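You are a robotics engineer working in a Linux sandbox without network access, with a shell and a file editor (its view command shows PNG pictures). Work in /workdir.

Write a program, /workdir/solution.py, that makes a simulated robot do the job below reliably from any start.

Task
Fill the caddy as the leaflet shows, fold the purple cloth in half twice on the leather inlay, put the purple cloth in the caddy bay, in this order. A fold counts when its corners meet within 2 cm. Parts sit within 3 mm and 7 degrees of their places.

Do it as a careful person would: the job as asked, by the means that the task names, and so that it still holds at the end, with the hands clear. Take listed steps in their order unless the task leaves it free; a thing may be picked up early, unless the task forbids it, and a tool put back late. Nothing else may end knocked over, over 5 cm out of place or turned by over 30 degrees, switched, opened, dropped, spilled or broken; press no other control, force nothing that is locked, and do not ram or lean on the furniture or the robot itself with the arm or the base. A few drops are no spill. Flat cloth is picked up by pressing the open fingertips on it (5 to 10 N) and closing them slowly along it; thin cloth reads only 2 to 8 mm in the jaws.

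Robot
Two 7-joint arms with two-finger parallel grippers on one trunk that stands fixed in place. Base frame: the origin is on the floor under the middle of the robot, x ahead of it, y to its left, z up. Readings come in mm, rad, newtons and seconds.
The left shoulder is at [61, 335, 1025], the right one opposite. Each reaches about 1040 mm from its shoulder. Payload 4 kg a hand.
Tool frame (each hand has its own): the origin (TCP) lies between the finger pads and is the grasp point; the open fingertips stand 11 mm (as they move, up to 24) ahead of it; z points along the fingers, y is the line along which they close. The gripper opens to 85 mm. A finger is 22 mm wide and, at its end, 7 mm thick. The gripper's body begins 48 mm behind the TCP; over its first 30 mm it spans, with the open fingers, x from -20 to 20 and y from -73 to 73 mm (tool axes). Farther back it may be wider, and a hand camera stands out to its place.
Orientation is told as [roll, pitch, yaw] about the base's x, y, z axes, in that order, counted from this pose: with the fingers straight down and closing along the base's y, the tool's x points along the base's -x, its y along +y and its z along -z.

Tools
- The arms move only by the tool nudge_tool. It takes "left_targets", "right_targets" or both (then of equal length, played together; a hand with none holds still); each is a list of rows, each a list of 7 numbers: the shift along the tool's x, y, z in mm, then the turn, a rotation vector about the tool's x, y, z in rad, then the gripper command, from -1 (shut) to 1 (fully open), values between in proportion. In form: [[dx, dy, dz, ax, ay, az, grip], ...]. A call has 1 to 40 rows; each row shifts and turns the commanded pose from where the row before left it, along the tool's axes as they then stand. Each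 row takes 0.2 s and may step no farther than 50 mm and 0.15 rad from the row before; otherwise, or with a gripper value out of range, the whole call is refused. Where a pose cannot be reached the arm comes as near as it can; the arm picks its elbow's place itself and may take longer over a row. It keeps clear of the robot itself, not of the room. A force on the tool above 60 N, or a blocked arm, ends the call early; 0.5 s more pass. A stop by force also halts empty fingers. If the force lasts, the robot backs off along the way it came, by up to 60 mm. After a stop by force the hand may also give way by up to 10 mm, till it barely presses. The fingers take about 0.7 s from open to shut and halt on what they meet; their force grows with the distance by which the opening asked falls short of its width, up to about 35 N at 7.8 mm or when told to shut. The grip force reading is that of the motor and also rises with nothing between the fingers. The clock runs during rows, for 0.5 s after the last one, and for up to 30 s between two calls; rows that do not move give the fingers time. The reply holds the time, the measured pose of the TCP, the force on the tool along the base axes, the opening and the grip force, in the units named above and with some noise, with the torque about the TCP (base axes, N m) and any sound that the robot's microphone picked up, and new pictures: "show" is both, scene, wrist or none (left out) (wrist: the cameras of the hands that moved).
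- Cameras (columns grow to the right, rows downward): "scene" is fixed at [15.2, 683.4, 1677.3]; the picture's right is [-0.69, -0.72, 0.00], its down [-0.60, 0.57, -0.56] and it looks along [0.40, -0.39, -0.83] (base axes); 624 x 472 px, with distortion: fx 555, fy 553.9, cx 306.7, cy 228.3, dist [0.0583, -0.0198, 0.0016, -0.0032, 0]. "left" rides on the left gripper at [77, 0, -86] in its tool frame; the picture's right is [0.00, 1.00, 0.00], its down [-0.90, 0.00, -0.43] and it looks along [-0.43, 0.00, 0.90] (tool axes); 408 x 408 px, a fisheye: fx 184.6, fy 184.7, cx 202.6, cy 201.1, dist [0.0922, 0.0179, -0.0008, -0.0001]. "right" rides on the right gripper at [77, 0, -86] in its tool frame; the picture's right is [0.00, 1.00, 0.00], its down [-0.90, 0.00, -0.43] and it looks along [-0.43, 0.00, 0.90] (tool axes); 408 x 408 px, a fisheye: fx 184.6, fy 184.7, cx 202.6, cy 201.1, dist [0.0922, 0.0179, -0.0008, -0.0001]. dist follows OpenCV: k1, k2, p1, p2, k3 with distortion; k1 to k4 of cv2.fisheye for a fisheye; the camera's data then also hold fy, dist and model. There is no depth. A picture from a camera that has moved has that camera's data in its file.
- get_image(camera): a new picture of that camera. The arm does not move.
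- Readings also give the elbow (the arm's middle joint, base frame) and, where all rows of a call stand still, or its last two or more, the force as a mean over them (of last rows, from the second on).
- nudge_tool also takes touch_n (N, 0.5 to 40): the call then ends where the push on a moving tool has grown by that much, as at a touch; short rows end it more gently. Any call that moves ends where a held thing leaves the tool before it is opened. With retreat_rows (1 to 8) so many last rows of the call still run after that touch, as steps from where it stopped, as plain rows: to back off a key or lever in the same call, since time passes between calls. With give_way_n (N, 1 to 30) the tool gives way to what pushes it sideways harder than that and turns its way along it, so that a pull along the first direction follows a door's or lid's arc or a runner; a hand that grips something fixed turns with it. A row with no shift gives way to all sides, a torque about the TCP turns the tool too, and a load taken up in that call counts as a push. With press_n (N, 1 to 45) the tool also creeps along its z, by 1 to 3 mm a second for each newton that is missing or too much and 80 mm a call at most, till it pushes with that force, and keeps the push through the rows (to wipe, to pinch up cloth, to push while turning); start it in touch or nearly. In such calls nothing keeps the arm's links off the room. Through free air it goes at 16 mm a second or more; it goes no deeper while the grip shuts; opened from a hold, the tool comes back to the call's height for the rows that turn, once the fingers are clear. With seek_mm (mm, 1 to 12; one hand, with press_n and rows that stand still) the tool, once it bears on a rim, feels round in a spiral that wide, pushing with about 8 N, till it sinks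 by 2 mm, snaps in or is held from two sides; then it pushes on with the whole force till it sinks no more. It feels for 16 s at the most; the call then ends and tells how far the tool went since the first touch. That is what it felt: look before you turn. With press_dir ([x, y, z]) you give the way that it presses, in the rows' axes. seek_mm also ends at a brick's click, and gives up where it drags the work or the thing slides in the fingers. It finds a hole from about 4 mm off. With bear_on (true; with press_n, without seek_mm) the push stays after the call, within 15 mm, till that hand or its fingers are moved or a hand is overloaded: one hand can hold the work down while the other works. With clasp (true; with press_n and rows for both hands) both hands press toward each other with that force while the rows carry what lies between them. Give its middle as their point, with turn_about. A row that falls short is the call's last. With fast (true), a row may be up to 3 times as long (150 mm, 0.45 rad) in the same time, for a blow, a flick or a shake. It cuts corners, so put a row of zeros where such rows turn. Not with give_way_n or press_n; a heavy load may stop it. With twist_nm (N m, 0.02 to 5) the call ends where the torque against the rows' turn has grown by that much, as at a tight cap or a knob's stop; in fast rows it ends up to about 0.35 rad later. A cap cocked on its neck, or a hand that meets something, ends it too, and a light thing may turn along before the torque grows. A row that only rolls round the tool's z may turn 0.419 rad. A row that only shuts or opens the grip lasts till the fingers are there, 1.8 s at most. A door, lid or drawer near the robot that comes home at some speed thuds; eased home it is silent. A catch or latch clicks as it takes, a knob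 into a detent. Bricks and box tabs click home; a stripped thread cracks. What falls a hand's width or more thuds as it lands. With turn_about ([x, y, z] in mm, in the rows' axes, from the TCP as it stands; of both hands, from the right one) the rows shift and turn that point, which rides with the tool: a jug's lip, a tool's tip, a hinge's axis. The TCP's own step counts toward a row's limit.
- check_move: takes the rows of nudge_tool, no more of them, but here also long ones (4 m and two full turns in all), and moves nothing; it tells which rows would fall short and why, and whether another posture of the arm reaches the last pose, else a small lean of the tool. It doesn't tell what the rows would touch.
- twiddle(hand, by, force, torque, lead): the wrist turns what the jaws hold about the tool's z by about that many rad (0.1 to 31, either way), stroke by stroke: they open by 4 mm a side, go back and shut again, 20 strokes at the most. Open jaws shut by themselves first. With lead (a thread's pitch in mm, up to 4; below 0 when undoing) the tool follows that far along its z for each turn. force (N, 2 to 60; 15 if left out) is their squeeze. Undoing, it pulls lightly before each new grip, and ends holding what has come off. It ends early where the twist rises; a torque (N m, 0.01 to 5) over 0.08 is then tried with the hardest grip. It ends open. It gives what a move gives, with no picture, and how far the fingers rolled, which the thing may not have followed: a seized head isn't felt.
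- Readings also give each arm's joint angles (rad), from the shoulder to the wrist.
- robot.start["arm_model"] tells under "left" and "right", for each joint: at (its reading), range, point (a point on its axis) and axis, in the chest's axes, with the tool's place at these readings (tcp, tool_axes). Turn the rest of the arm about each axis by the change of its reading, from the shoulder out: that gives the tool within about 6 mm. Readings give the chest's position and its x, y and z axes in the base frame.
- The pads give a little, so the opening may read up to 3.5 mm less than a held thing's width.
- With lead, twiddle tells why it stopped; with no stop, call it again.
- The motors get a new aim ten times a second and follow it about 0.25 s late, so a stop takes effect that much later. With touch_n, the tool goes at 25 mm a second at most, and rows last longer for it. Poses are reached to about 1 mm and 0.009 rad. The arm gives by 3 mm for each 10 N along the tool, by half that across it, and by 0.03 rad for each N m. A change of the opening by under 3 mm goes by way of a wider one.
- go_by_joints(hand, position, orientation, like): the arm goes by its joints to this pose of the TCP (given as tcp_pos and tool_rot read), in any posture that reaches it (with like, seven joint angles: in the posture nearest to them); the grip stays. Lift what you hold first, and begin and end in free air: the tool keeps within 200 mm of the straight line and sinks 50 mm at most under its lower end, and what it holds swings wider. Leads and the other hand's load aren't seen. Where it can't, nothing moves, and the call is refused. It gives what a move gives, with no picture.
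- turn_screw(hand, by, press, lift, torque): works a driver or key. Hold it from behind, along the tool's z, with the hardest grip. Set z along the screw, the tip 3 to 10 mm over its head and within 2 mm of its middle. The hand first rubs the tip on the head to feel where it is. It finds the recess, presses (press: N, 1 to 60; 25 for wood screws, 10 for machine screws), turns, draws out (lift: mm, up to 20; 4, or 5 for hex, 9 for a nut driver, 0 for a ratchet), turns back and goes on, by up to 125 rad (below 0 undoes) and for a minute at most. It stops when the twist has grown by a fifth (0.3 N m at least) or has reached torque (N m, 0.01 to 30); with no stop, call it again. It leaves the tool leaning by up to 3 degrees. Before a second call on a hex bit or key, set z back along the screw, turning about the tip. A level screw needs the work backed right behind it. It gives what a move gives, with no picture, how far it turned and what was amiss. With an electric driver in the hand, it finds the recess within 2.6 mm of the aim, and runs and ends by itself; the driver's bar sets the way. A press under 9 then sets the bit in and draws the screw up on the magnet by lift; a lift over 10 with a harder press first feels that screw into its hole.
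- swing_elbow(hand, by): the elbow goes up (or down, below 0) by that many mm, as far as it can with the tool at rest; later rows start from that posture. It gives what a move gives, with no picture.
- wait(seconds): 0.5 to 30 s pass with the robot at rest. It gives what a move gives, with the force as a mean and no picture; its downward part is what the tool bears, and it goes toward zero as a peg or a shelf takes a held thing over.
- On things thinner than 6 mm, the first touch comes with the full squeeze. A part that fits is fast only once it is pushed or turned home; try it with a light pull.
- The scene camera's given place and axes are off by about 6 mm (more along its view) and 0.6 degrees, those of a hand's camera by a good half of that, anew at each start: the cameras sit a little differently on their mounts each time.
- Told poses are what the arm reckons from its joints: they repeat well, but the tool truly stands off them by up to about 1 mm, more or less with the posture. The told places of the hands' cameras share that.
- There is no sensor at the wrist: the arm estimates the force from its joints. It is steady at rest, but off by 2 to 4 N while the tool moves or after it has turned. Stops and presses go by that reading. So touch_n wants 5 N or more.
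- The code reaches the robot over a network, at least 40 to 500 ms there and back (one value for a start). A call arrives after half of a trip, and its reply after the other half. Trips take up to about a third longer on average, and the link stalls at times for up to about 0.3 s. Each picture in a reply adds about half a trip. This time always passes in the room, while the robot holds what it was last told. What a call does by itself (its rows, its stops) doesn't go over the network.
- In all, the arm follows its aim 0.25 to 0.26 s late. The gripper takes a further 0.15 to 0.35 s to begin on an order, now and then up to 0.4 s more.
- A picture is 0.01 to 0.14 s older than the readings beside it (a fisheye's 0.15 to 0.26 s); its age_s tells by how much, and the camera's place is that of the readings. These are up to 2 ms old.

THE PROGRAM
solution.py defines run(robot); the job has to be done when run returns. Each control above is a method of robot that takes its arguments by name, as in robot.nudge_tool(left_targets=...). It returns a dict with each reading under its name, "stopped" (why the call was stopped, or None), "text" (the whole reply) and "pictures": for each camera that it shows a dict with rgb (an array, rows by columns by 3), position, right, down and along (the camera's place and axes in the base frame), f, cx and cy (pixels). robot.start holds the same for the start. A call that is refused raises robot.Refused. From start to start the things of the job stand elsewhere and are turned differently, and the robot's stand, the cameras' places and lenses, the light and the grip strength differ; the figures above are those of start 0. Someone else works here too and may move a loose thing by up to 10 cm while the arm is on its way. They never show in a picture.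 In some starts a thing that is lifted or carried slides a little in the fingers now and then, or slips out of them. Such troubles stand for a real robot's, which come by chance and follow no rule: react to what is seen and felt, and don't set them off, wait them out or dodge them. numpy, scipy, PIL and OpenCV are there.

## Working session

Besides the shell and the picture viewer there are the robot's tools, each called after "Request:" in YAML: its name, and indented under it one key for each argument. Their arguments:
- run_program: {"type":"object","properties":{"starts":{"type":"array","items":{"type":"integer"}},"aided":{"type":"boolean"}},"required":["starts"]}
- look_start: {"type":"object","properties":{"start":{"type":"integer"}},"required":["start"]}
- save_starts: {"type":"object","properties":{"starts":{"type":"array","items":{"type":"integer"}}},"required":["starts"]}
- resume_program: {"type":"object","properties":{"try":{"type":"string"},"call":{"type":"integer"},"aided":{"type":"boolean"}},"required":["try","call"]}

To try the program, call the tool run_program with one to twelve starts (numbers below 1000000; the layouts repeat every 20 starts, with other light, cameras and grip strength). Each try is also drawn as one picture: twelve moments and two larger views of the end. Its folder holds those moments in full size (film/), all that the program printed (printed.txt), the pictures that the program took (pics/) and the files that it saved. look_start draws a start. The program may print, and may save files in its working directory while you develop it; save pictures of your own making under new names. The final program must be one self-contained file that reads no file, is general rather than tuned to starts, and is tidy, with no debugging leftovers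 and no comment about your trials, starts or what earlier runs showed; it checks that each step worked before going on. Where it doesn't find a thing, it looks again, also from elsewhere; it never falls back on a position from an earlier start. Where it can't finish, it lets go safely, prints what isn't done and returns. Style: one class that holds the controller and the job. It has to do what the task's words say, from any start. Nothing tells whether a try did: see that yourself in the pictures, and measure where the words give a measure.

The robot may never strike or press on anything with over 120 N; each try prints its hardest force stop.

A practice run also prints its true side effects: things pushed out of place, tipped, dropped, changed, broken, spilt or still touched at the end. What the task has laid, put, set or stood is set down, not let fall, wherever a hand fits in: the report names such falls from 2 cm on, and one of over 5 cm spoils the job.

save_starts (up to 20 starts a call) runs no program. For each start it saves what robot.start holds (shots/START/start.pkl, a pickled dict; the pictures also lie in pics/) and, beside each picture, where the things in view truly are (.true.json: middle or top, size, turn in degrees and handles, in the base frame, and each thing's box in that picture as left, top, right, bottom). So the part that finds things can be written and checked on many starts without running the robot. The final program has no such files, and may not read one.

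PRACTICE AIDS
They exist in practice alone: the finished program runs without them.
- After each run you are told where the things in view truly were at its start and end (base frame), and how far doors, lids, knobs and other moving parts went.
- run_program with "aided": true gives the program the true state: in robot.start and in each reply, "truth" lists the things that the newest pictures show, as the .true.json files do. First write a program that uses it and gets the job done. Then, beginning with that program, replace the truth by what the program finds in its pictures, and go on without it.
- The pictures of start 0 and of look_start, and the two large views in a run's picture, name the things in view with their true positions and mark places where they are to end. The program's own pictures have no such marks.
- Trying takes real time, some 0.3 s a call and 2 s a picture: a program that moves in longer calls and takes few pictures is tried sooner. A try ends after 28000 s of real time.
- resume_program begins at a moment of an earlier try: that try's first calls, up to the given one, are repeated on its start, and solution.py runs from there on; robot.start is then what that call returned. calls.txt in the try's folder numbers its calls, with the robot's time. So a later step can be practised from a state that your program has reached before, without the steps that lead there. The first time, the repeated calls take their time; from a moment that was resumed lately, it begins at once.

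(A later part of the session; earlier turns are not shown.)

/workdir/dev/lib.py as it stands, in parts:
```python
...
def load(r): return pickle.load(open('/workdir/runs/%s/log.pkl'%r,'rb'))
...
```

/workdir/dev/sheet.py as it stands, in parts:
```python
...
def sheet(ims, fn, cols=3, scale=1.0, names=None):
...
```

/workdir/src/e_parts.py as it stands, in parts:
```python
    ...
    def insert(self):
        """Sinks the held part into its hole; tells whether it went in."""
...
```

```bash
cd /workdir; cat > dev/lastpics.py <<'E'
# lastpics.py run k -> for each start of the run the last look at the cloth on the inlay and in the bay
import sys,glob,json,cv2,numpy as np,os
sys.path.insert(0,'/workdir/dev')
from sheet import sheet
from PIL import Image
ims=[];names=[]
for run in sorted(glob.glob('/workdir/runs/%s_*'%sys.argv[1])):
    if len(sys.argv)>2 and run[-3:] not in sys.argv[2:]: continue
    P=[]
    for f in sorted(glob.glob(run+'/pics/*_left.json')):
        d=json.load(open(f)); P.append((f,d))
    L=[(f,d) for f,d in P if abs(d['position'][2]-900)<25 and d['along'][2]<-0.97] if 0 else P
    for f,d in L[-6:]:
        im=np.array(Image.open(f[:-4]+'png').convert('RGB'))[40:260,90:320]; ims.append(im); names.append(run[-3:]+' '+os.path.basename(f)[:3])
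sheet(ims,'/workdir/v/a.png',6,1.1,names)
E
python dev/lastpics.py 082 252 254 256 248 242; cat dev/sheet.py | head -20
```

```text
import sys, pickle, cv2, numpy as np
def sheet(ims, fn, cols=3, scale=1.0, names=None):
    out=[]
    for i,im in enumerate(ims):
        im=np.ascontiguousarray(im)
        if scale!=1: im=cv2.resize(im,None,fx=scale,fy=scale,interpolation=cv2.INTER_CUBIC if scale>1 else cv2.INTER_AREA)
        else: im=im.copy()
        if names: cv2.putText(im,str(names[i]),(4,16),0,0.55,(255,255,0),2)
        out.append(im)
    H=max(o.shape[0] for o in out); W=max(o.shape[1] for o in out)
    out=[np.pad(o,((0,H-o.shape[0]),(0,W-o.shape[1]),(0,0))) for o in out]
    while len(out)%cols: out.append(np.zeros_like(out[0]))
    cv2.imwrite(fn,np.vstack([np.hstack(out[i:i+cols]) for i in range(0,len(out),cols)])[...,::-1])
if __name__=='__main__':
    L=pickle.load(open(sys.argv[1],'rb'))
    cols=int(sys.argv[2]); sc=float(sys.argv[3]); pats=sys.argv[4:]
    ims=[];names=[]
    for n,r in L:
        if pats and not any(p in n for p in pats): continue
        for c,p in r['pictures'].items(): ims.append(p['rgb']); names.append(n)
```

View /workdir/v/a.png

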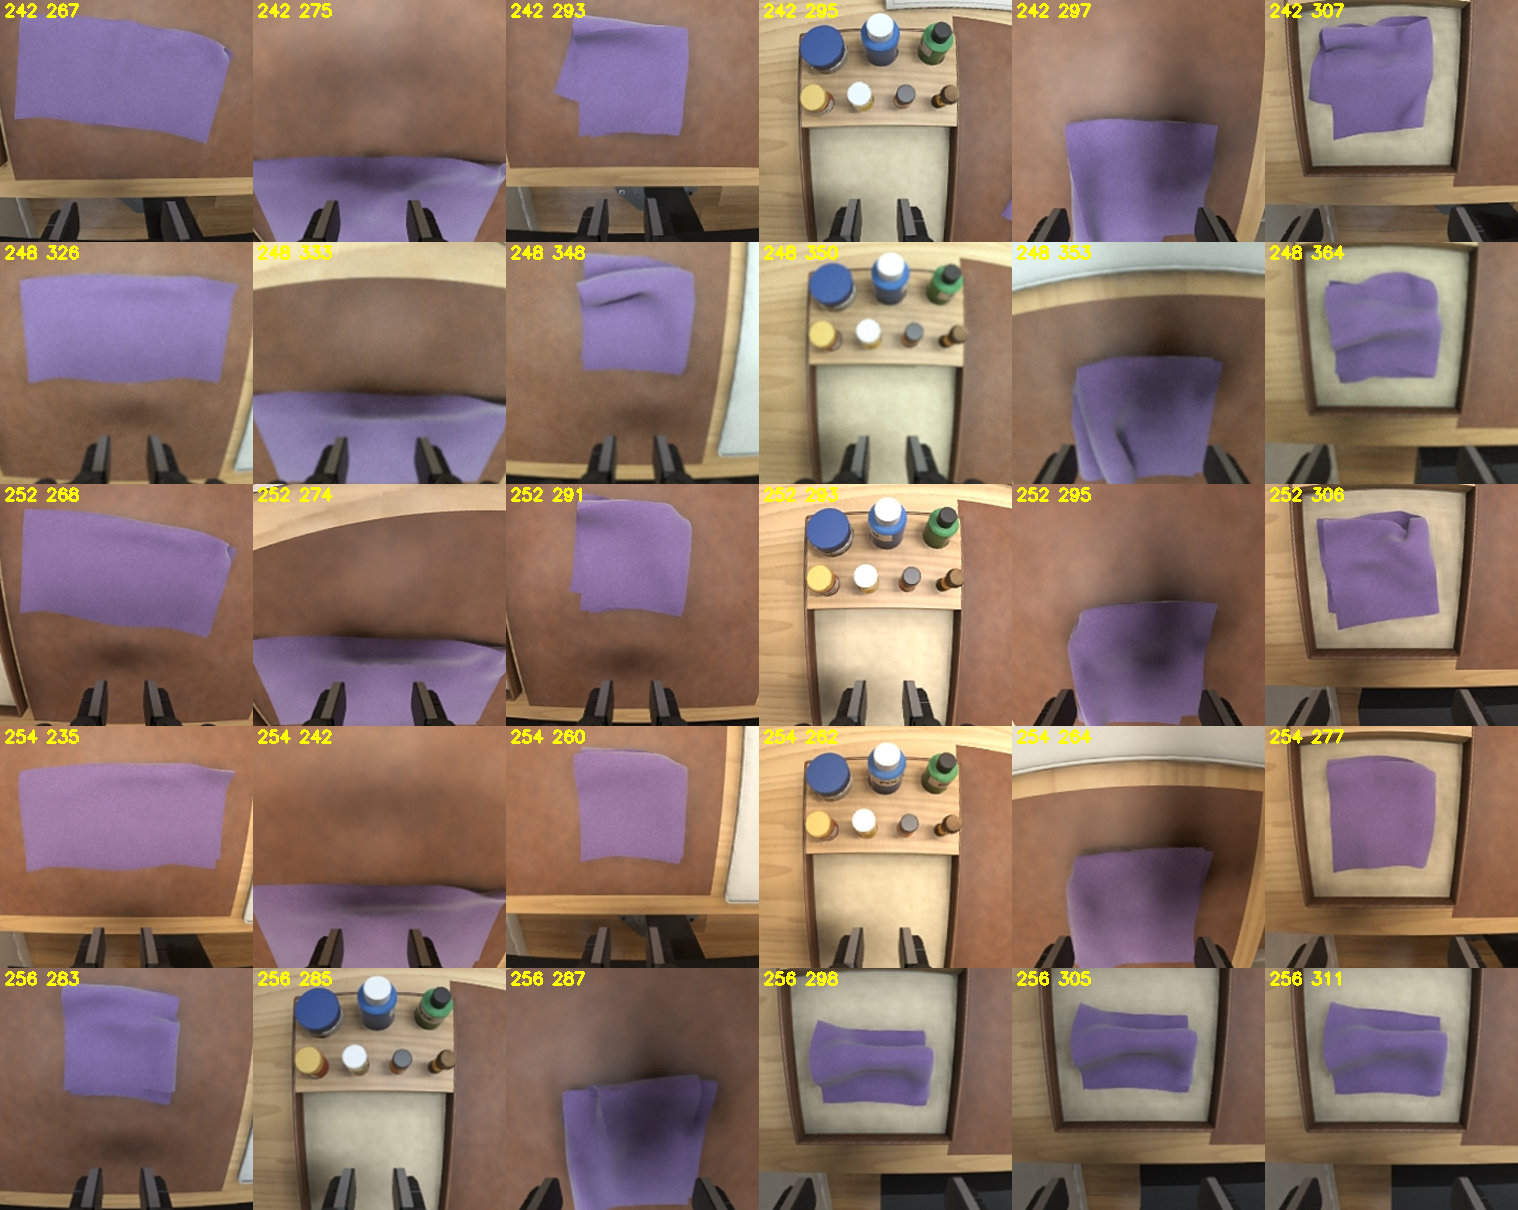

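```bash
cd /workdir; sed -n 225,252p runs/082_start252/calls.txt | cut -c1-220; echo; sed -n 198,215p runs/081_start224/calls.txt | cut -c1-220; cat runs/082_start252/pics/274_left.json | head -c 700
```

```text
225 447.6 s nudge_tool
226 451.3 s nudge_tool
227 452.2 s nudge_tool
228 454.0 s nudge_tool
229 459.7 s nudge_tool
230 463.1 s nudge_tool
231 464.4 s nudge_tool
232 464.5 s check_move
233 465.4 s nudge_tool
234 467.9 s nudge_tool
235 468.9 s nudge_tool
236 470.0 s nudge_tool
237 471.0 s nudge_tool
238 481.1 s nudge_tool
239 485.9 s nudge_tool
240 490.4 s nudge_tool
241 492.5 s nudge_tool
242 493.8 s nudge_tool
243 495.5 s nudge_tool
244 498.1 s nudge_tool
245 500.2 s nudge_tool
246 506.2 s nudge_tool
247 508.3 s nudge_tool
248 509.2 s nudge_tool
249 511.9 s nudge_tool
250 512.7 s nudge_tool
251 516.8 s nudge_tool
252 517.6 s nudge_tool

198 394.8 s nudge_tool
199 396.8 s swing_elbow
200 399.1 s nudge_tool
201 400.1 s nudge_tool
202 400.2 s check_move
203 401.0 s nudge_tool
204 402.7 s nudge_tool
205 403.8 s nudge_tool
206 404.8 s nudge_tool
207 405.8 s nudge_tool
208 415.9 s nudge_tool
209 416.8 s nudge_tool
210 421.1 s nudge_tool
211 425.6 s nudge_tool
212 427.4 s nudge_tool
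213 428.6 s nudge_tool
214 430.3 s nudge_tool
215 432.5 s nudge_tool
{"position": [602.9, 144.7, 886.7], "right": [-0.1549, -0.9879, -0.0035], "down": [-0.8049, 0.1242, 0.5802], "along": [-0.5728, 0.0927, -0.8144], "f": 184.6, "cx": 202.6, "cy": 201.1, "fy": 184.7, "dist": [0.0922, 0.0179, -0.0008, -0.0001], "model": "fisheye", "age_s": 0.24}
```

```bash
cd /workdir; for s in 220 224 226 229; do grep -E "^cloth|pk|lay|VAR" runs/081_start$s/notes.txt | cut -c1-150; done; diff <(sed -n '/folding the cloth/,/development/p' runs/081_start224/solution.py) <(sed -n '/folding the cloth/,$p' solution.py) | head -120
```

```text
VARIANT 0 (1, 44, -4.5)
cloth 171 size [257 255] flat [500.2 232. ]
  lay 177 [340.  233.2   0. ] lean [10, 10] half 116
  pk pinched 184 w 2.1 3.7 along [-112 -105  112  104] across [241  -8  -6 243] z [1 1 1 2]
cloth 195 size [130 258] strip top-bottom L [ 7 -5 -1] R [11 -4  0] len 249 at [405. 234.]
  lay 201 [445.  306.6 -95. ] lean [10, 10] half 59
  pk pinched 209 w 2.1 0.0 along [-105  111  112 -102] across [-3 13 20  4] z [2 2 1 1]
cloth 217 size [131 254] strip top-bottom L [ 9 -6 -1] R [11 -4 -1] len 242 at [403. 244.]
  lay 223 [445.  306.3 -95. ] lean [10, 10] half 55
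  pk pinched 230 w 2.1 2.8 along [-100  107  110  -99] across [-13   2  14  -2] z [2 2 1 1]
cloth 241 size [131 130] SPREAD 19 (c3 c0 c1 c2) along [-1 -3  8 -3] across [ 8 -6 -9  7] z [2 3 1 1]
cloth 259 size [106 129] SPREAD 47 (c3 c0 c1 c2) along [13 -9  1 -5] across [ -1 -23  19   5] z [ 5 22  5  6]
VARIANT 4 (1, 44, -4.5)
cloth 171 size [259 255] flat [541.5 207. ]
  lay 177 [340. 200.   0.] lean [10, 10] half 117
  pk pinched 184 w 2.1 2.1 along [-108 -106  112  105] across [244  -6  -7 242] z [1 1 1 2]
cloth 196 size [130 256] strip top-bottom L [ 8 -5 -1] R [ 6 -3  0] len 248 at [402. 202.]
  lay 202 [445. 290. -95.] lean [10, 10] half 59
  pk pinched 209 w 2.1 2.4 along [-107  110  109 -104] across [ 1 12 16 11] z [2 2 1 1]
cloth 220 size [128 132] SPREAD 15 (c3 c0 c1 c2) along [-3 -4  8 -1] across [ 1 -4 -4  8] z [2 4 1 1]
cloth 236 size [120 130] SPREAD 13 (c3 c0 c1 c2) along [-2 -4  8 -1] across [ 3 -6 -3  6] z [7 9 6 6]
VARIANT 6 (1, 44, -3)
cloth 203 size [258 256] flat [468.5 254. ]
  lay 209 [340.  233.8   0. ] lean [10, 10] half 117
  pk pinched 216 w 2.2 2.2 along [-110 -108  109  105] across [244  -5  -6 244] z [1 1 1 2]
cloth 227 size [130 259] strip top-bottom L [ 7 -3 -1] R [ 4 -2  0] len 249 at [402. 239.]
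  lay 233 [445.  306.6 -95. ] lean [10, 10] half 58
  pk pinched 240 w 3.2 2.2 along [-111  108  107 -104] across [ 9  9 13 14] z [2 2 1 1]
cloth 251 size [134 133] SPREAD 25 (c3 c0 c1 c2) along [-3  1  6 -4] across [  2 -11  -3  13] z [1 4 1 1]
cloth 267 size [128 130] SPREAD 13 (c3 c0 c1 c2) along [-5  0  7 -2] across [ 2 -2 -4  4] z [7 9 6 7]
VARIANT 9 (1, 44, -4.5)
cloth 174 size [257 254] flat [390.5 145.2]
  lay 180 [340. 200.   0.] lean [10, 10] half 116
  pk pinched 187 w 2.0 2.0 along [-110 -104  112  105] across [240  -9  -9 241] z [1 1 1 2]
cloth 197 size [129 253] strip top-bottom L [ 7 -2 -1] R [ 3 -2  0] len 249 at [402. 202.]
  lay 202 [445. 290. -95.] lean [10, 10] half 58
  pk pinched 209 w 2.0 2.0 along [-111  106  106 -105] across [ 7  9 13 12] z [2 1 1 1]
cloth 219 size [129 133] SPREAD 17 (c3 c0 c1 c2) along [ 0 -3  5 -2] across [-3 -7 -1 10] z [1 3 1 2]
cloth 232 size [126 126] SPREAD 13 (c3 c0 c1 c2) along [-2  1  2  0] across [ 0 -8  4  4] z [7 8 6 6]
20c20
<         tilts, rolls = np.full(len(spots), -grip.lean * grip.camera), spots[:, 4] * outward * grip.rolls
---
>         tilts, rolls = np.full(len(spots), -grip.lean * grip.camera), spots[:, 4] * outward
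52c52
<                 grips[hand] = Grip(side * half, fold.cameras, lean, fold.pinches[hand].rolls)
---
>                 grips[hand] = Grip(side * half, fold.cameras, lean)
60c60,61
<         for change in sorted(product((0, -30, 30, 60), (0, -30, 30, -60), (0, -8, 8, -16)), key=lambda c: norm(np.multiply(c, [1, 1, 3]))):
---
>         changes = np.array(list(product((0, -30, 30, 60), (0, -30, 30, -60), (0, -8, 8, -16))))
>         for change in changes[norm(changes * [1, 1, 3]).argsort(kind='stable')]:
109,110c110,122
<     def pinch(self, fold, pick, grips):
<         """Pinches the cloth with both hands; tells whether it sits flat in both."""
---
>     def fingertips(self):
>         return {hand: self.pose(hand)[:3] + tip_length(0) * tool_axes(self.pose(hand))[:, 2] for hand in HANDS}
> 
>     def sits_evenly(self, fold):
>         """Whether each hand sees its pinch on the line where it was meant to be."""
>         self.move({hand: [self.aim[hand]] for hand in HANDS}, show='wrist')
>         pick, half = self.pinched_line(fold, self.fingertips())
>         views = View(self.reply, self.mount, self.cast), View(self.reply, np.zeros(7), self.cast, 'right')
>         return all(abs(side_middle(view, pick, across) + fold.shift + 1.5) < fold.leeway
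>                    for view, across in zip(views, (half, -half)))
> 
>     def pinch(self, fold, pick, grips, strict):
>         """Pinches the cloth with both hands; tells whether it sits well in both, and else lets go of it."""
118c130
<         if self.has_cloth(HANDS):
---
>         if self.has_cloth(HANDS) and (not strict or not fold.leeway or self.sits_evenly(fold)):
126,127c138
<         tips = {hand: self.pose(hand)[:3] + tip_length(0) * tool_axes(self.pose(hand))[:, 2] for hand in HANDS}
<         pick, half = self.pinched_line(fold, tips)
---
>         pick, half = self.pinched_line(fold, self.fingertips())
135,137c146,147
<             spots = {hand: lay[-1] + [*(ahead * slant * grip.rolls + up * UP), 0, -up * lay[-1, 4] / 250]
<                      for hand, grip in grips.items()}
<             self.leave({hand: self.grip_poses(hand, grips[hand], spots[hand])[0] for hand in HANDS}, step=12)
---
>             spot = lay[-1] + [*(ahead * slant + up * UP), 0, -up * lay[-1, 4] / 250]
>             self.leave({hand: poses[0] for hand, poses in self.grip_paths(grips, spot).items()}, step=12)
144c154
<         for _ in range(5):
---
>         for attempt in range(6):
148c158
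<             if not has_moved(self.cloth, self.look()) and self.pinch(fold, pick, grips):
---
>             if not has_moved(self.cloth, self.look()) and self.pinch(fold, pick, grips, attempt < 3):
162c172,173
<         return (abs(((self.cloth.border - self.caddy[:3]) @ yawed(self.caddy[3]))[:, :2] - BAY_MIDDLE) < BAY_SIZE / 2).all()
---
>         border = (self.cloth.border - self.caddy[:3]) @ yawed(self.caddy[3])
>         return (abs(border[:, :2] - BAY_MIDDLE) < BAY_SIZE / 2).all()
204a216,227
>     def smooth_cloth(self, opening=54):
>         """Draws what is left of the pinch out of the folded cloth."""
>         for _ in range(2):
>             way = cloth_axis(self.cloth, FOLDS[-1].start[2])
>             if cloth_size(self.cloth, way)[1] > CLOTH_SIDE / 2 - 8:
>                 break
>             goal = tips_at(np.r_[self.cloth.corners.mean(0)[:2], TABLE_Z + 14], [way, 0, 0], opening)
>             self.travel('left', np.r_[raised(goal, 60), opening])
>             self.go('left', goal, step=15)
>             self.spread_out()
>             self.look_at_cloth(goal, TABLE_Z + 6)
> 
210a234
>             self.smooth_cloth()
242,243d265
< 
< # ======== development wrapper
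```

```bash
cd /workdir; cat > dev/strips.py <<'E'
# strips.py which run... -> the straight-down looks at the cloth (strip / square)
import sys,glob,json,cv2,numpy as np,os
sys.path.insert(0,'/workdir/dev')
from sheet import sheet
from PIL import Image
ims=[];names=[]
lo,hi={'strip':(9000,17000),'square':(3500,9000)}[sys.argv[1]]
for run in sorted(sum([glob.glob('/workdir/runs/%s*'%a) for a in sys.argv[2:]],[])):
    for f in sorted(glob.glob(run+'/pics/*_left.json')):
        d=json.load(open(f))
        if not(abs(d['position'][2]-950)<40 and d['along'][2]<-0.88 and abs(d['right'][0])<0.02): continue
        im=np.array(Image.open(f[:-4]+'png').convert('RGB')); x=im.astype(int)
        m=((x[...,2]-x[...,1]>18)&(x[...,0]>x[...,1])).astype(np.uint8); m=cv2.morphologyEx(m,cv2.MORPH_OPEN,np.ones((5,5)))
        if lo*1.0<m.sum()<hi*1.0 or (sys.argv[1]=='strip' and 15000<m.sum()<26000) :
            ys,xs=np.nonzero(m); cy,cx=int(ys.mean()),int(xs.mean()); w=125 if sys.argv[1]=='strip' else 80
            ims.append(im[max(0,cy-80):cy+80,cx-w:cx+w]); names.append(run[-3:]+' '+os.path.basename(f)[:3]+' %d'%m.sum())
print(names)
sheet(ims,'/workdir/v/a.png',4 if sys.argv[1]=='strip' else 6,1.6,names)
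E
python - <<'E'
import json
for f in ['runs/082_start252/pics/268_left.json','runs/082_start252/pics/291_left.json']: print(json.load(open('/workdir/'+f)))
E
```

```text
{'position': [467.1, 162.2, 987.3], 'right': [-0.0008, -1.0, -0.0034], 'down': [-0.9027, -0.0008, 0.4302], 'along': [-0.4302, 0.0034, -0.9027], 'f': 184.6, 'cx': 202.6, 'cy': 201.1, 'fy': 184.7, 'dist': [0.0922, 0.0179, -0.0008, -0.0001], 'model': 'fisheye', 'age_s': 0.229}
{'position': [434.2, 153.5, 986.1], 'right': [0.0016, -1.0, 0.0037], 'down': [-0.9023, 0.0001, 0.431], 'along': [-0.431, -0.004, -0.9023], 'f': 184.6, 'cx': 202.6, 'cy': 201.1, 'fy': 184.7, 'dist': [0.0922, 0.0179, -0.0008, -0.0001], 'model': 'fisheye', 'age_s': 0.256}
```

```bash
cd /workdir; sed -i "s/abs(d\['position'\]\[2\]-950)<40/abs(d['position'][2]-987)<5/; s/^lo,hi=.*/lo,hi={'strip':(13500,24000),'square':(5000,13500)}[sys.argv[1]]/; s/ or (sys.argv\[1\]=='strip' and 15000<m.sum()<26000) :/:/" dev/strips.py; python dev/strips.py strip 082 081_start224 081_start226 081_start229 081_start220
```

```text
['220 233 17925', '220 257 17781', '224 234 17878', '226 268 16614', '229 234 17574', '241 263 18096', '242 246 17528', '242 267 17628', '243 243 16904', '248 326 17448', '252 268 17220', '254 235 16788', '256 258 18609', '257 227 17026', '258 233 18899', '259 245 16560']
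```

View /workdir/v/a.png

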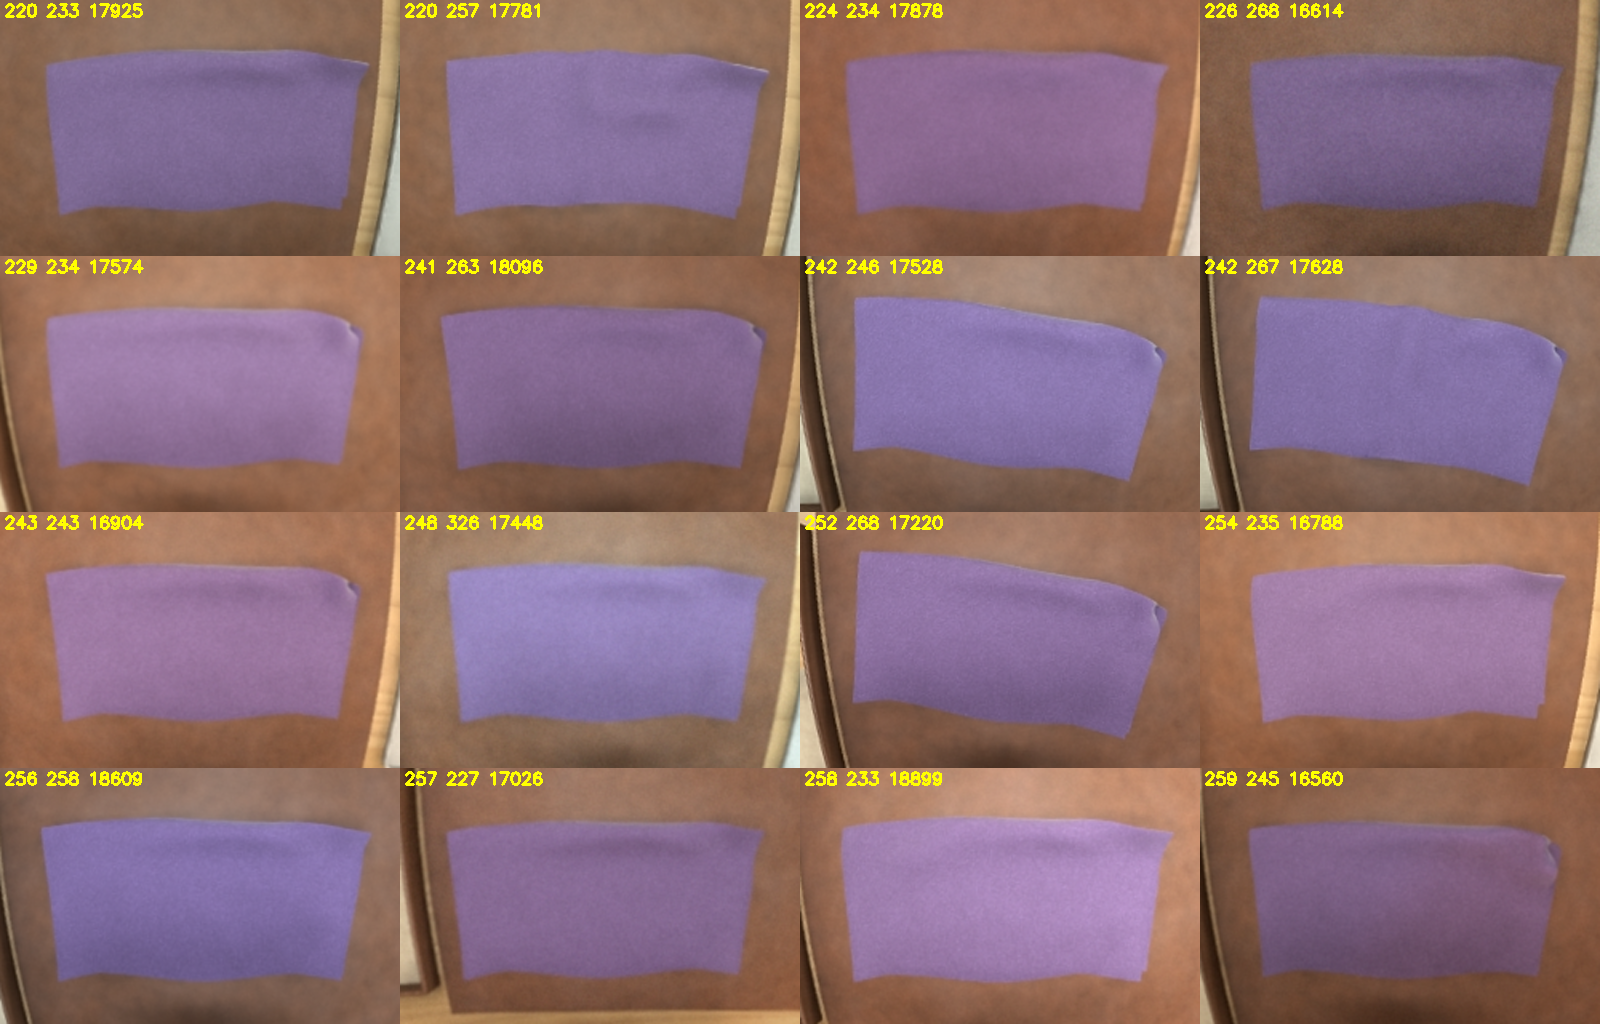

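```bash
cd /workdir; python dev/strips.py square 082 081_start224 081_start226 081_start229
```

```text
['224 260 9816', '224 278 8855', '226 294 9472', '226 312 8433', '229 259 9732', '229 273 8978', '241 288 10222', '241 300 8966', '241 316 9909', '242 293 10887', '242 307 9968', '243 268 9603', '243 291 8647', '248 348 10062', '248 364 8843', '252 291 10166', '252 306 9388', '254 260 9232', '254 277 8909', '256 283 10234', '256 298 6845', '256 305 7147', '256 311 7966', '257 126 7940', '257 252 9675', '257 271 5363', '257 278 6281', '257 284 6580', '258 259 10632', '258 273 9783', '259 270 8639', '259 287 7968']
```

View /workdir/v/a.png

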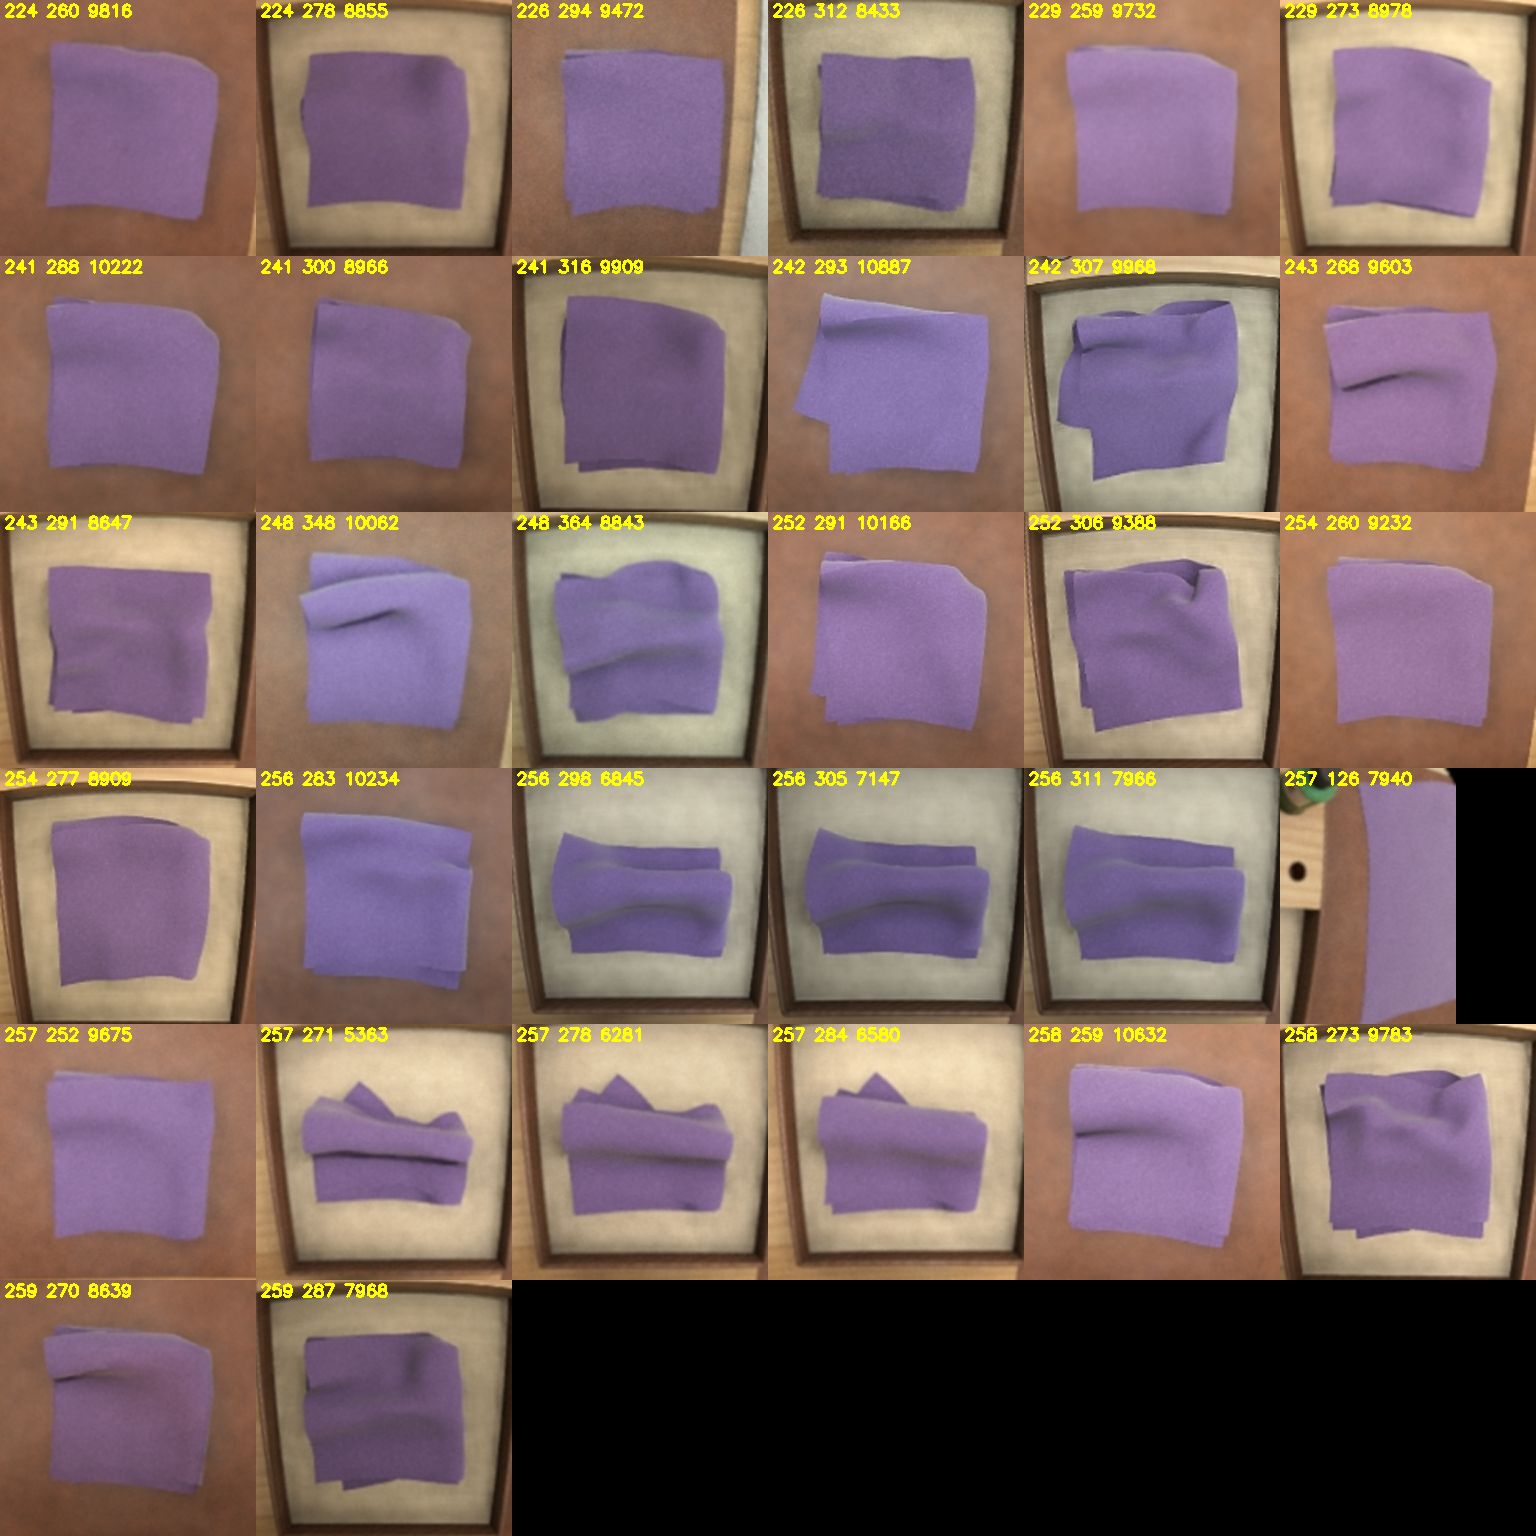

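```bash
cd /workdir; ls dev; for i in $(seq 3 24); do f=dev/m$i.py; [ -f $f ] && echo "--- m$i $(wc -l < $f): $(head -c 230 $f | tr '\n' '~')"; done
```

```text
all.py
base.py
base2.py
cam.py
cl.py
cn.sh
e1.py
e10.py
e11.py
e12.py
e13.py
e14.py
e15.py
e16.py
e17.py
e18.py
e19.py
e2.py
e20.py
e21.py
e22.py
e23.py
e3.py
e4.py
e5.py
e6.py
e7.py
e8.py
e9.py
ed.py
h1.py
hs.py
lastpics.py
lib.py
m0.py
m1.py
m10.py
m11.py
m12.py
m13.py
m14.py
m15.py
m16.py
m17.py
m18.py
m19.py
m2.py
m20.py
m21.py
m22.py
m23.py
m24.py
m25.py
m3.py
m4.py
m5.py
m6.py
m7.py
m8.py
m9.py
nn.sh
p1.py
pick.py
shape.py
sheet.py
show.py
slides.py
strips.py
t1.py
t10.py
t11.py
t12.py
t13.py
t14.py
t15.py
t16.py
t17.py
t18.py
t19.py
t2.py
t20.py
t21.py
t22.py
t23.py
t24.py
t25.py
t26.py
t27.py
t28.py
t29.py
t3.py
t30.py
t31.py
t32.py
t33.py
t34.py
t4.py
t5.py
t6.py
t7.py
t8.py
t9.py
wrap.py
--- m3 3: def main(j):~    j.fold_cloth(FOLDS[1])~    j.stow_cloth()~
--- m4 19: import re,time~def main(j):~    fold=FOLDS[1]~    for side,way in ((1,-90),(1,-70),(1,-110),(1,-130),(-1,-90),(-1,-130),(-1,-160),(-1,180)):~      for lean in (10,):~        for x,y in ((420,220),(420,300),(455,220),(455,300),(455
--- m5 19: def peek(j,tag):~    j.move({h:[j.aim[h]] for h in HANDS},show='wrist'); C=tcorners(); t=ftips(j); m=(t['left']+t['right'])/2~    way=azimuth(t['left']-t['right'])-90~    say('  ',tag,'w',j.width('left'),j.width('right'),((C-m)@ya
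--- m6 12: CaddyJob.rub=RUB0~def main(j):~    m=j.cloth.corners.mean(0); way=cloth_axis(j.cloth,-95)~    for turn,ahead,left,force in ((0,25,0,9),(0,0,0,9),(90,0,0,9),(90,0,0,15)):~        say('trial',turn,ahead,left,force)~        goal=tips
--- m7 20: def pk(j,tag,pic=False):~    j.move({h:[j.aim[h]] for h in (HANDS if pic else ['left'])},show='wrist'); C=tcorners()[[0,3,2,1]]; t=ftips(j)~    way=azimuth(t['left']-t['right'])-90; D=(C-t['right'])@yawed(way)~    say('  ',tag,'w'
--- m8 39: def pk(j,tag,order):~    j.move({'left':[j.aim['left']]},show='wrist'); C=tcorners()[order]; t=ftips(j)~    way=azimuth(t['left']-t['right'])-90; D=(C-t['right'])@yawed(way)~    sp=spread(C) if order[1]==3 and j.which==0 else max(
--- m9 6: def main(j):~    global CARRY_GRIPS~    rng=np.random.default_rng(int(abs(j.reply['left_tcp_pos'][0]*1000+j.reply['right_tcp_pos'][1]*77)))~    a=int(rng.integers(-9,10)); h=int(rng.choice([0,15]))~    CARRY_GRIPS=[(h,(a+d+9)%19-9
--- m10 11: def main(j):~    fold=FOLDS[0]~    pick,grips=j.plan_pinch(fold); j.hover(fold,pick,grips); lay=j.plan_lay(fold,pick,grips); j.look()~    j.pinch(fold,pick,grips); pk(j,'pinch')~    pick,half=j.pinched_line(fold,ftips(j))~    G={h
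--- m11 14: def main(j):~    fold=FOLDS[0]~    pick,grips=j.plan_pinch(fold); j.hover(fold,pick,grips); j.look()~    for inset,shift,W,force in ((15,0,44,9),(15,3,44,9),(15,-3,44,9),(15,6,44,9),(21,0,44,9),(21,3,44,9),(21,-3,44,9),(15,0,54,9)
--- m12 16: def main(j):~    fold=FOLDS[1]~    say(cstate(j) if 'purple cloth' in T else '')~    pick,grips=j.plan_pinch(fold); j.hover(fold,pick,grips); lay=j.plan_lay(fold,pick,grips); j.look()~    ok=j.pinch(fold,pick,grips); pk(j,'pinch')
--- m13 28: def look3(j,tag,m,way):~    j.move({'left':[j.aim['left']]},show='wrist'); C=tcorners()[[3,0,1,2]]~    D=(C-np.r_[m[:2],740])@yawed(way)~    say('     ',tag,j.robot.n,'w',j.width('left'),'along',D[:,0].round().astype(int),'across'
--- m14 24: A,ROLL,SIDE=25,50,0~def show(j,tag,spot):~    j.move({'left':[j.aim['left']]},show='wrist'); C=tcorners()[[0,3,1,2]]~    D=(C-np.r_[spot[:2],740])@yawed(spot[3]); t=(ftips(j)['left']-np.r_[spot[:2],740])@yawed(spot[3])~    say('  
--- m15 26: def main(j):~    h='left'; j.look(); ~    def trial(end,side,A,W,roll,force,plow):~        C=tcorners(); way=azimuth(C[1]+C[2]-C[0]-C[3]); idx=[0,3] if end>0 else [1,2]~        if end<0: way+=180~        m=np.r_[C[idx].mean(0)[:2]
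--- m16 21: def main(j):~    h='left'; j.look()~    def trial(A,roll,force,end_roll,side=0):~        way=cloth_axis(j.cloth,-95); m=np.r_[j.cloth.corners.mean(0)[:2],TABLE_Z,way]~        B=(j.cloth.border-m[:3])@yawed(way); x=B[abs(B[:,1]-sid
--- m17 32: DRAG,W,IN_L,IN_R,LEAN_L,LEAN_R,SH_L=10,50,16,17,10,5,4~def main(j):~    fold=FOLDS[1]._replace(openings=(W,W),insets=(0,0)); E=pinch_points(j.cloth,fold)~    u=unit((E['left']-E['right'])*[1,1,0]); e=np.cross(u,UP); way=azimuth(e)
--- m18 10: def main(j):~    j.look_at_cloth(); fold=FOLDS[0]~    pick,grips=j.plan_pinch(fold); j.hover(fold,pick,grips); obstacles=j.obstacles(None)~    say(j.reply['left_elbow'],j.reply['right_elbow'])~    for change in product((0,30,60),(
--- m19 11: def main(j):~    h='left'; way=cloth_axis(j.cloth,0); m=np.r_[j.cloth.corners.mean(0)[:2],TABLE_Z+3]; e=toward(way)~    def show(tag):~        j.move({h:[j.aim[h]]},show='wrist'); C=tcorners(); D=(C-m)@yawed(way)~        say(tag,j
--- m20 16: def main(j):~    h='left'~    def show(tag,m,way):~        j.move({h:[j.aim[h]]},show='wrist'); C=tcorners(); D=(C-m)@yawed(way)~        say(tag,j.robot.n,'bottom c3',D[3,:2].round(),'c2',D[2,:2].round(),'top-bottom L',(D[3]-D[0])
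--- m21 31: D,FS,W,IN_L,IN_R,LEAN_L,LEAN_R,FP=12,15,52,18,16,10,5,9~def spread_top(j,d,F,inside=3,W=20,roll=1.5):~    h='left'; way=cloth_axis(j.cloth,0); m=np.r_[j.cloth.corners.mean(0)[:2],TABLE_Z+1]; e=toward(way)~    B=(j.cloth.border-m)@
--- m22 28: AIM,SH,W,IN_L,IN_R,FP,LEAN=1.3,1,44,12,2,9,{"left":10,"right":0}~def pinch_points(cloth,fold):~    corners = cloth.corners[(cloth.corners @ toward(cloth_axis(cloth, fold.start[2]) + 90)).argsort()]~    side=corners[:2][(corners[:2
--- m23 36: AIM,SH,W,IN_L,IN_R,FP,LEAN=1.3,1,44,12,-3,9,{"left":10,"right":0}~def pinch_points(cloth,fold):~    corners = cloth.corners[(cloth.corners @ toward(cloth_axis(cloth, fold.start[2]) + 90)).argsort()]~    side=corners[:2][(corners[:
--- m24 4: def main(j):~    if j.cloth is None: j.look_at_cloth()~    if j.cloth.area>45000: j.fold_cloth(FOLDS[0])~    j.fold_cloth(FOLDS[1])~
```

```bash
cd /workdir; for R in $(ls -d runs/0[4-8][0-9]_* | grep -v "^runs/08[12]"); do s=$(grep -E "SPREAD|spread" $R/notes.txt 2>/dev/null | sed -E 's/.*(SPREAD|spread) ([0-9]+).*/\2/' | tr '\n' ' '); m=$(awk '/^def main/{f=1} f' $R/solution.py | grep -v "^STATE" | head -4 | tail -3 | tr '\n' '~' | tr -s ' ' | cut -c1-150); echo "${R##*/} [$s] $m"; done | tail -48
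```

```text
040_start153 [] def main(j): j.work()~
040_start155 [] def main(j): j.work()~
040_start159 [] def main(j): j.work()~
041_start153 [34 43 19 17 17 17 18 33 28 31 30 31 31 30 ]  m=j.cloth.corners.mean(0); way=cloth_axis(j.cloth,-95)~ for turn,ahead,left,force in ((0,25,0,9),(0,0,0,9),(90,0,0,9),(90,0,0,15)):~ say('trial',turn
042_start153 [243 243 249 248 249 248 247 248 248 249 245 247 235 ]  fold=FOLDS[1]~ pick,grips=j.plan_pinch(fold); j.hover(fold,pick,grips); lay=j.lay_spots(fold,abs(grips['left'].across))~ say(j.pinch(fold,pick,grips)
043_start153 [216 13 18 15 17 28 26 27 25 24 27 22 27 ]  fold=FOLDS[1]._replace(openings=(50,50),insets=(18,11))~ pick,grips=j.plan_pinch(fold); j.hover(fold,pick,grips); lay=j.lay_spots(fold,abs(grips['lef
044_start153 [220 21 21 26 39 40 21 21 36 ]  if j.which==0:~ fold=FOLDS[1]._replace(openings=(50,50),insets=(18,11))~ old=pinch_points~
045_start153 [216 17 11 10 9 25 14 10 ]  if j.which==0:~ fold=FOLDS[1]._replace(openings=(50,50),insets=(18,11))~ old=pinch_points~
046_start201 []  global CARRY_GRIPS~ rng=np.random.default_rng(int(abs(j.reply['left_tcp_pos'][0]*1000+j.reply['right_tcp_pos'][1]*77)))~ a=int(rng.integers(-9,10)); 
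046_start202 []  global CARRY_GRIPS~ rng=np.random.default_rng(int(abs(j.reply['left_tcp_pos'][0]*1000+j.reply['right_tcp_pos'][1]*77)))~ a=int(rng.integers(-9,10)); 
046_start203 [174 ]  global CARRY_GRIPS~ rng=np.random.default_rng(int(abs(j.reply['left_tcp_pos'][0]*1000+j.reply['right_tcp_pos'][1]*77)))~ a=int(rng.integers(-9,10)); 
046_start204 []  global CARRY_GRIPS~ rng=np.random.default_rng(int(abs(j.reply['left_tcp_pos'][0]*1000+j.reply['right_tcp_pos'][1]*77)))~ a=int(rng.integers(-9,10)); 
046_start205 []  global CARRY_GRIPS~ rng=np.random.default_rng(int(abs(j.reply['left_tcp_pos'][0]*1000+j.reply['right_tcp_pos'][1]*77)))~ a=int(rng.integers(-9,10)); 
046_start206 [69 53 57 ]  global CARRY_GRIPS~ rng=np.random.default_rng(int(abs(j.reply['left_tcp_pos'][0]*1000+j.reply['right_tcp_pos'][1]*77)))~ a=int(rng.integers(-9,10)); 
047_start203 []  fold=FOLDS[0]~ pick,grips=j.plan_pinch(fold); j.hover(fold,pick,grips); lay=j.plan_lay(fold,pick,grips); j.look()~ j.pinch(fold,pick,grips); pk(j,'pi
048_start203 []  fold=FOLDS[0]~ pick,grips=j.plan_pinch(fold); j.hover(fold,pick,grips); j.look()~ for inset,shift,W,force in ((15,0,44,9),(15,3,44,9),(15,-3,44,9),(1
049_start201 [161 ]  fold=FOLDS[1]~ say(cstate(j) if 'purple cloth' in T else '')~ pick,grips=j.plan_pinch(fold); j.hover(fold,pick,grips); lay=j.plan_lay(fold,pick,grips
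050_start205 [81 ]  fold=FOLDS[1]~ say(cstate(j) if 'purple cloth' in T else '')~ pick,grips=j.plan_pinch(fold); j.hover(fold,pick,grips); lay=j.plan_lay(fold,pick,grips
051_start204 [54 ]  fold=FOLDS[1]~ say(cstate(j) if 'purple cloth' in T else '')~ pick,grips=j.plan_pinch(fold); j.hover(fold,pick,grips); lay=j.plan_lay(fold,pick,grips
052_start153 [21 18 16 19 18 18 20 20 23 16 21 22 21 26 27 ]  h='left'; way=cloth_axis(j.cloth,-95); m=np.r_[j.cloth.corners.mean(0)[:2],TABLE_Z+3]~ def to(p,w,roll=0,head=0,**k): return j.move({h:[np.r_[tips_at
053_start153 [251 240 244 160 90 96 97 113 113 113 ]  h='left'; way=cloth_axis(j.cloth,-95); m=np.r_[j.cloth.corners.mean(0)[:2],TABLE_Z,way]~ B=(j.cloth.border-m[:3])@yawed(way); x=B[abs(B[:,1]-SIDE)<12
054_start153 []  h='left'; j.look(); ~ def trial(end,side,A,W,roll,force,plow):~ C=tcorners(); way=azimuth(C[1]+C[2]-C[0]-C[3]); idx=[0,3] if end>0 else [1,2]~
055_start153 [21 41 49 49 51 49 90 90 99 76 121 118 121 124 131 132 ]  h='left'; j.look()~ def trial(A,roll,force,end_roll,side=0):~ way=cloth_axis(j.cloth,-95); m=np.r_[j.cloth.corners.mean(0)[:2],TABLE_Z,way]~
056_start153 []  fold=FOLDS[1]._replace(openings=(W,W),insets=(0,0)); E=pinch_points(j.cloth,fold)~ u=unit((E['left']-E['right'])*[1,1,0]); e=np.cross(u,UP); way=azim
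057_start153 []  fold=FOLDS[1]._replace(openings=(W,W),insets=(0,0)); E=pinch_points(j.cloth,fold)~ u=unit((E['left']-E['right'])*[1,1,0]); e=np.cross(u,UP); way=azim
058_start153 []  fold=FOLDS[1]._replace(openings=(W,W),insets=(0,0)); E=pinch_points(j.cloth,fold)~ u=unit((E['left']-E['right'])*[1,1,0]); e=np.cross(u,UP); way=azim
059_start153 []  j.look_at_cloth(); fold=FOLDS[0]~ pick,grips=j.plan_pinch(fold); j.hover(fold,pick,grips); obstacles=j.obstacles(None)~ say(j.reply['left_elbow'],j.r
060_start159 [255 250 217 47 39 40 ]  fold=FOLDS[1]._replace(openings=(W,W),insets=(0,0)); E=pinch_points(j.cloth,fold)~ u=unit((E['left']-E['right'])*[1,1,0]); e=np.cross(u,UP); way=azim
061_start159 []  h='left'; way=cloth_axis(j.cloth,0); m=np.r_[j.cloth.corners.mean(0)[:2],TABLE_Z+3]; e=toward(way)~ def show(tag):~ j.move({h:[j.aim[h]]},show='wrist
062_start159 []  h='left'~ def show(tag,m,way):~ j.move({h:[j.aim[h]]},show='wrist'); C=tcorners(); D=(C-m)@yawed(way)~
063_start159 []  h='left'~ def show(tag,m,way):~ j.move({h:[j.aim[h]]},show='wrist'); C=tcorners(); D=(C-m)@yawed(way)~
064_start159 [253 212 66 41 41 ]  if D: spread_top(j,D,FS)~ fold=FOLDS[1]._replace(openings=(W,W),insets=(IN_L,IN_R))~ def show(tag):~
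065_start159 [255 194 47 23 22 ]  fold=FOLDS[1]._replace(openings=(W,W),insets=(IN_L,IN_R))~ def show(tag):~ j.move({h:[j.aim[h]] for h in HANDS},show='wrist')~
066_start153 [251 209 35 25 25 ]  fold=FOLDS[1]._replace(openings=(W,W),insets=(IN_L,IN_R))~ def show(tag):~ j.move({h:[j.aim[h]] for h in HANDS},show='wrist')~
067_start152 [251 209 42 26 26 ]  fold=FOLDS[1]._replace(openings=(W,W),insets=(IN_L,IN_R))~ def show(tag):~ j.move({h:[j.aim[h]] for h in HANDS},show='wrist')~
068_start152 [251 222 41 16 14 ]  fold=FOLDS[1]._replace(openings=(W,W),insets=(IN_L,IN_R))~ def show(tag):~ j.move({h:[j.aim[h]] for h in HANDS},show='wrist')~
069_start159 [255 218 35 19 18 ]  fold=FOLDS[1]._replace(openings=(W,W),insets=(IN_L,IN_R))~ def show(tag):~ j.move({h:[j.aim[h]] for h in HANDS},show='wrist')~
070_start153 [251 206 205 34 35 ]  fold=FOLDS[1]._replace(openings=(W,W),insets=(IN_L,IN_R))~ def show(tag):~ j.move({h:[j.aim[h]] for h in HANDS},show='wrist')~
071_start153 [251 222 28 10 11 ]  fold=FOLDS[1]._replace(openings=(W,W),insets=(IN_L,IN_R))~ def show(tag):~ j.move({h:[j.aim[h]] for h in HANDS},show='wrist')~
072_start153 [251 219 34 32 32 ]  fold=FOLDS[1]._replace(openings=(W,W),insets=(IN_L,IN_R))~ def show(tag):~ j.move({h:[j.aim[h]] for h in HANDS},show='wrist')~
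073_start153 [251 225 38 15 16 ]  fold=FOLDS[1]._replace(openings=(W,W),insets=(IN_L,IN_R))~ def show(tag):~ j.move({h:[j.aim[h]] for h in HANDS},show='wrist')~
074_start152 [251 222 41 15 15 ]  fold=FOLDS[1]._replace(openings=(W,W),insets=(IN_L,IN_R))~ def show(tag):~ j.move({h:[j.aim[h]] for h in HANDS},show='wrist')~
075_start159 [255 218 216 217 211 214 214 203 195 213 213 ]  fold=FOLDS[1]._replace(openings=(W,W),insets=(IN_L,IN_R))~ def show(tag):~ j.move({h:[j.aim[h]] for h in HANDS},show='wrist')~
076_start153 [251 216 231 122 123 ]  fold=FOLDS[1]._replace(openings=(W,W),insets=(IN_L,IN_R))~ def show(tag):~ j.move({h:[j.aim[h]] for h in HANDS},show='wrist')~
077_start152 [251 213 34 34 35 ]  fold=FOLDS[1]._replace(openings=(W,W),insets=(IN_L,IN_R))~ def show(tag):~ j.move({h:[j.aim[h]] for h in HANDS},show='wrist')~
078_start159 [255 215 36 32 32 ]  fold=FOLDS[1]._replace(openings=(W,W),insets=(IN_L,IN_R))~ def show(tag):~ j.move({h:[j.aim[h]] for h in HANDS},show='wrist')~
079_start153 [19 ]  if j.cloth is None: j.look_at_cloth()~ if j.cloth.area>45000: j.fold_cloth(FOLDS[0])~ j.fold_cloth(FOLDS[1])~
080_start153 [34 ]  if j.cloth is None: j.look_at_cloth()~ if j.cloth.area>45000: j.fold_cloth(FOLDS[0])~ j.fold_cloth(FOLDS[1])~
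```

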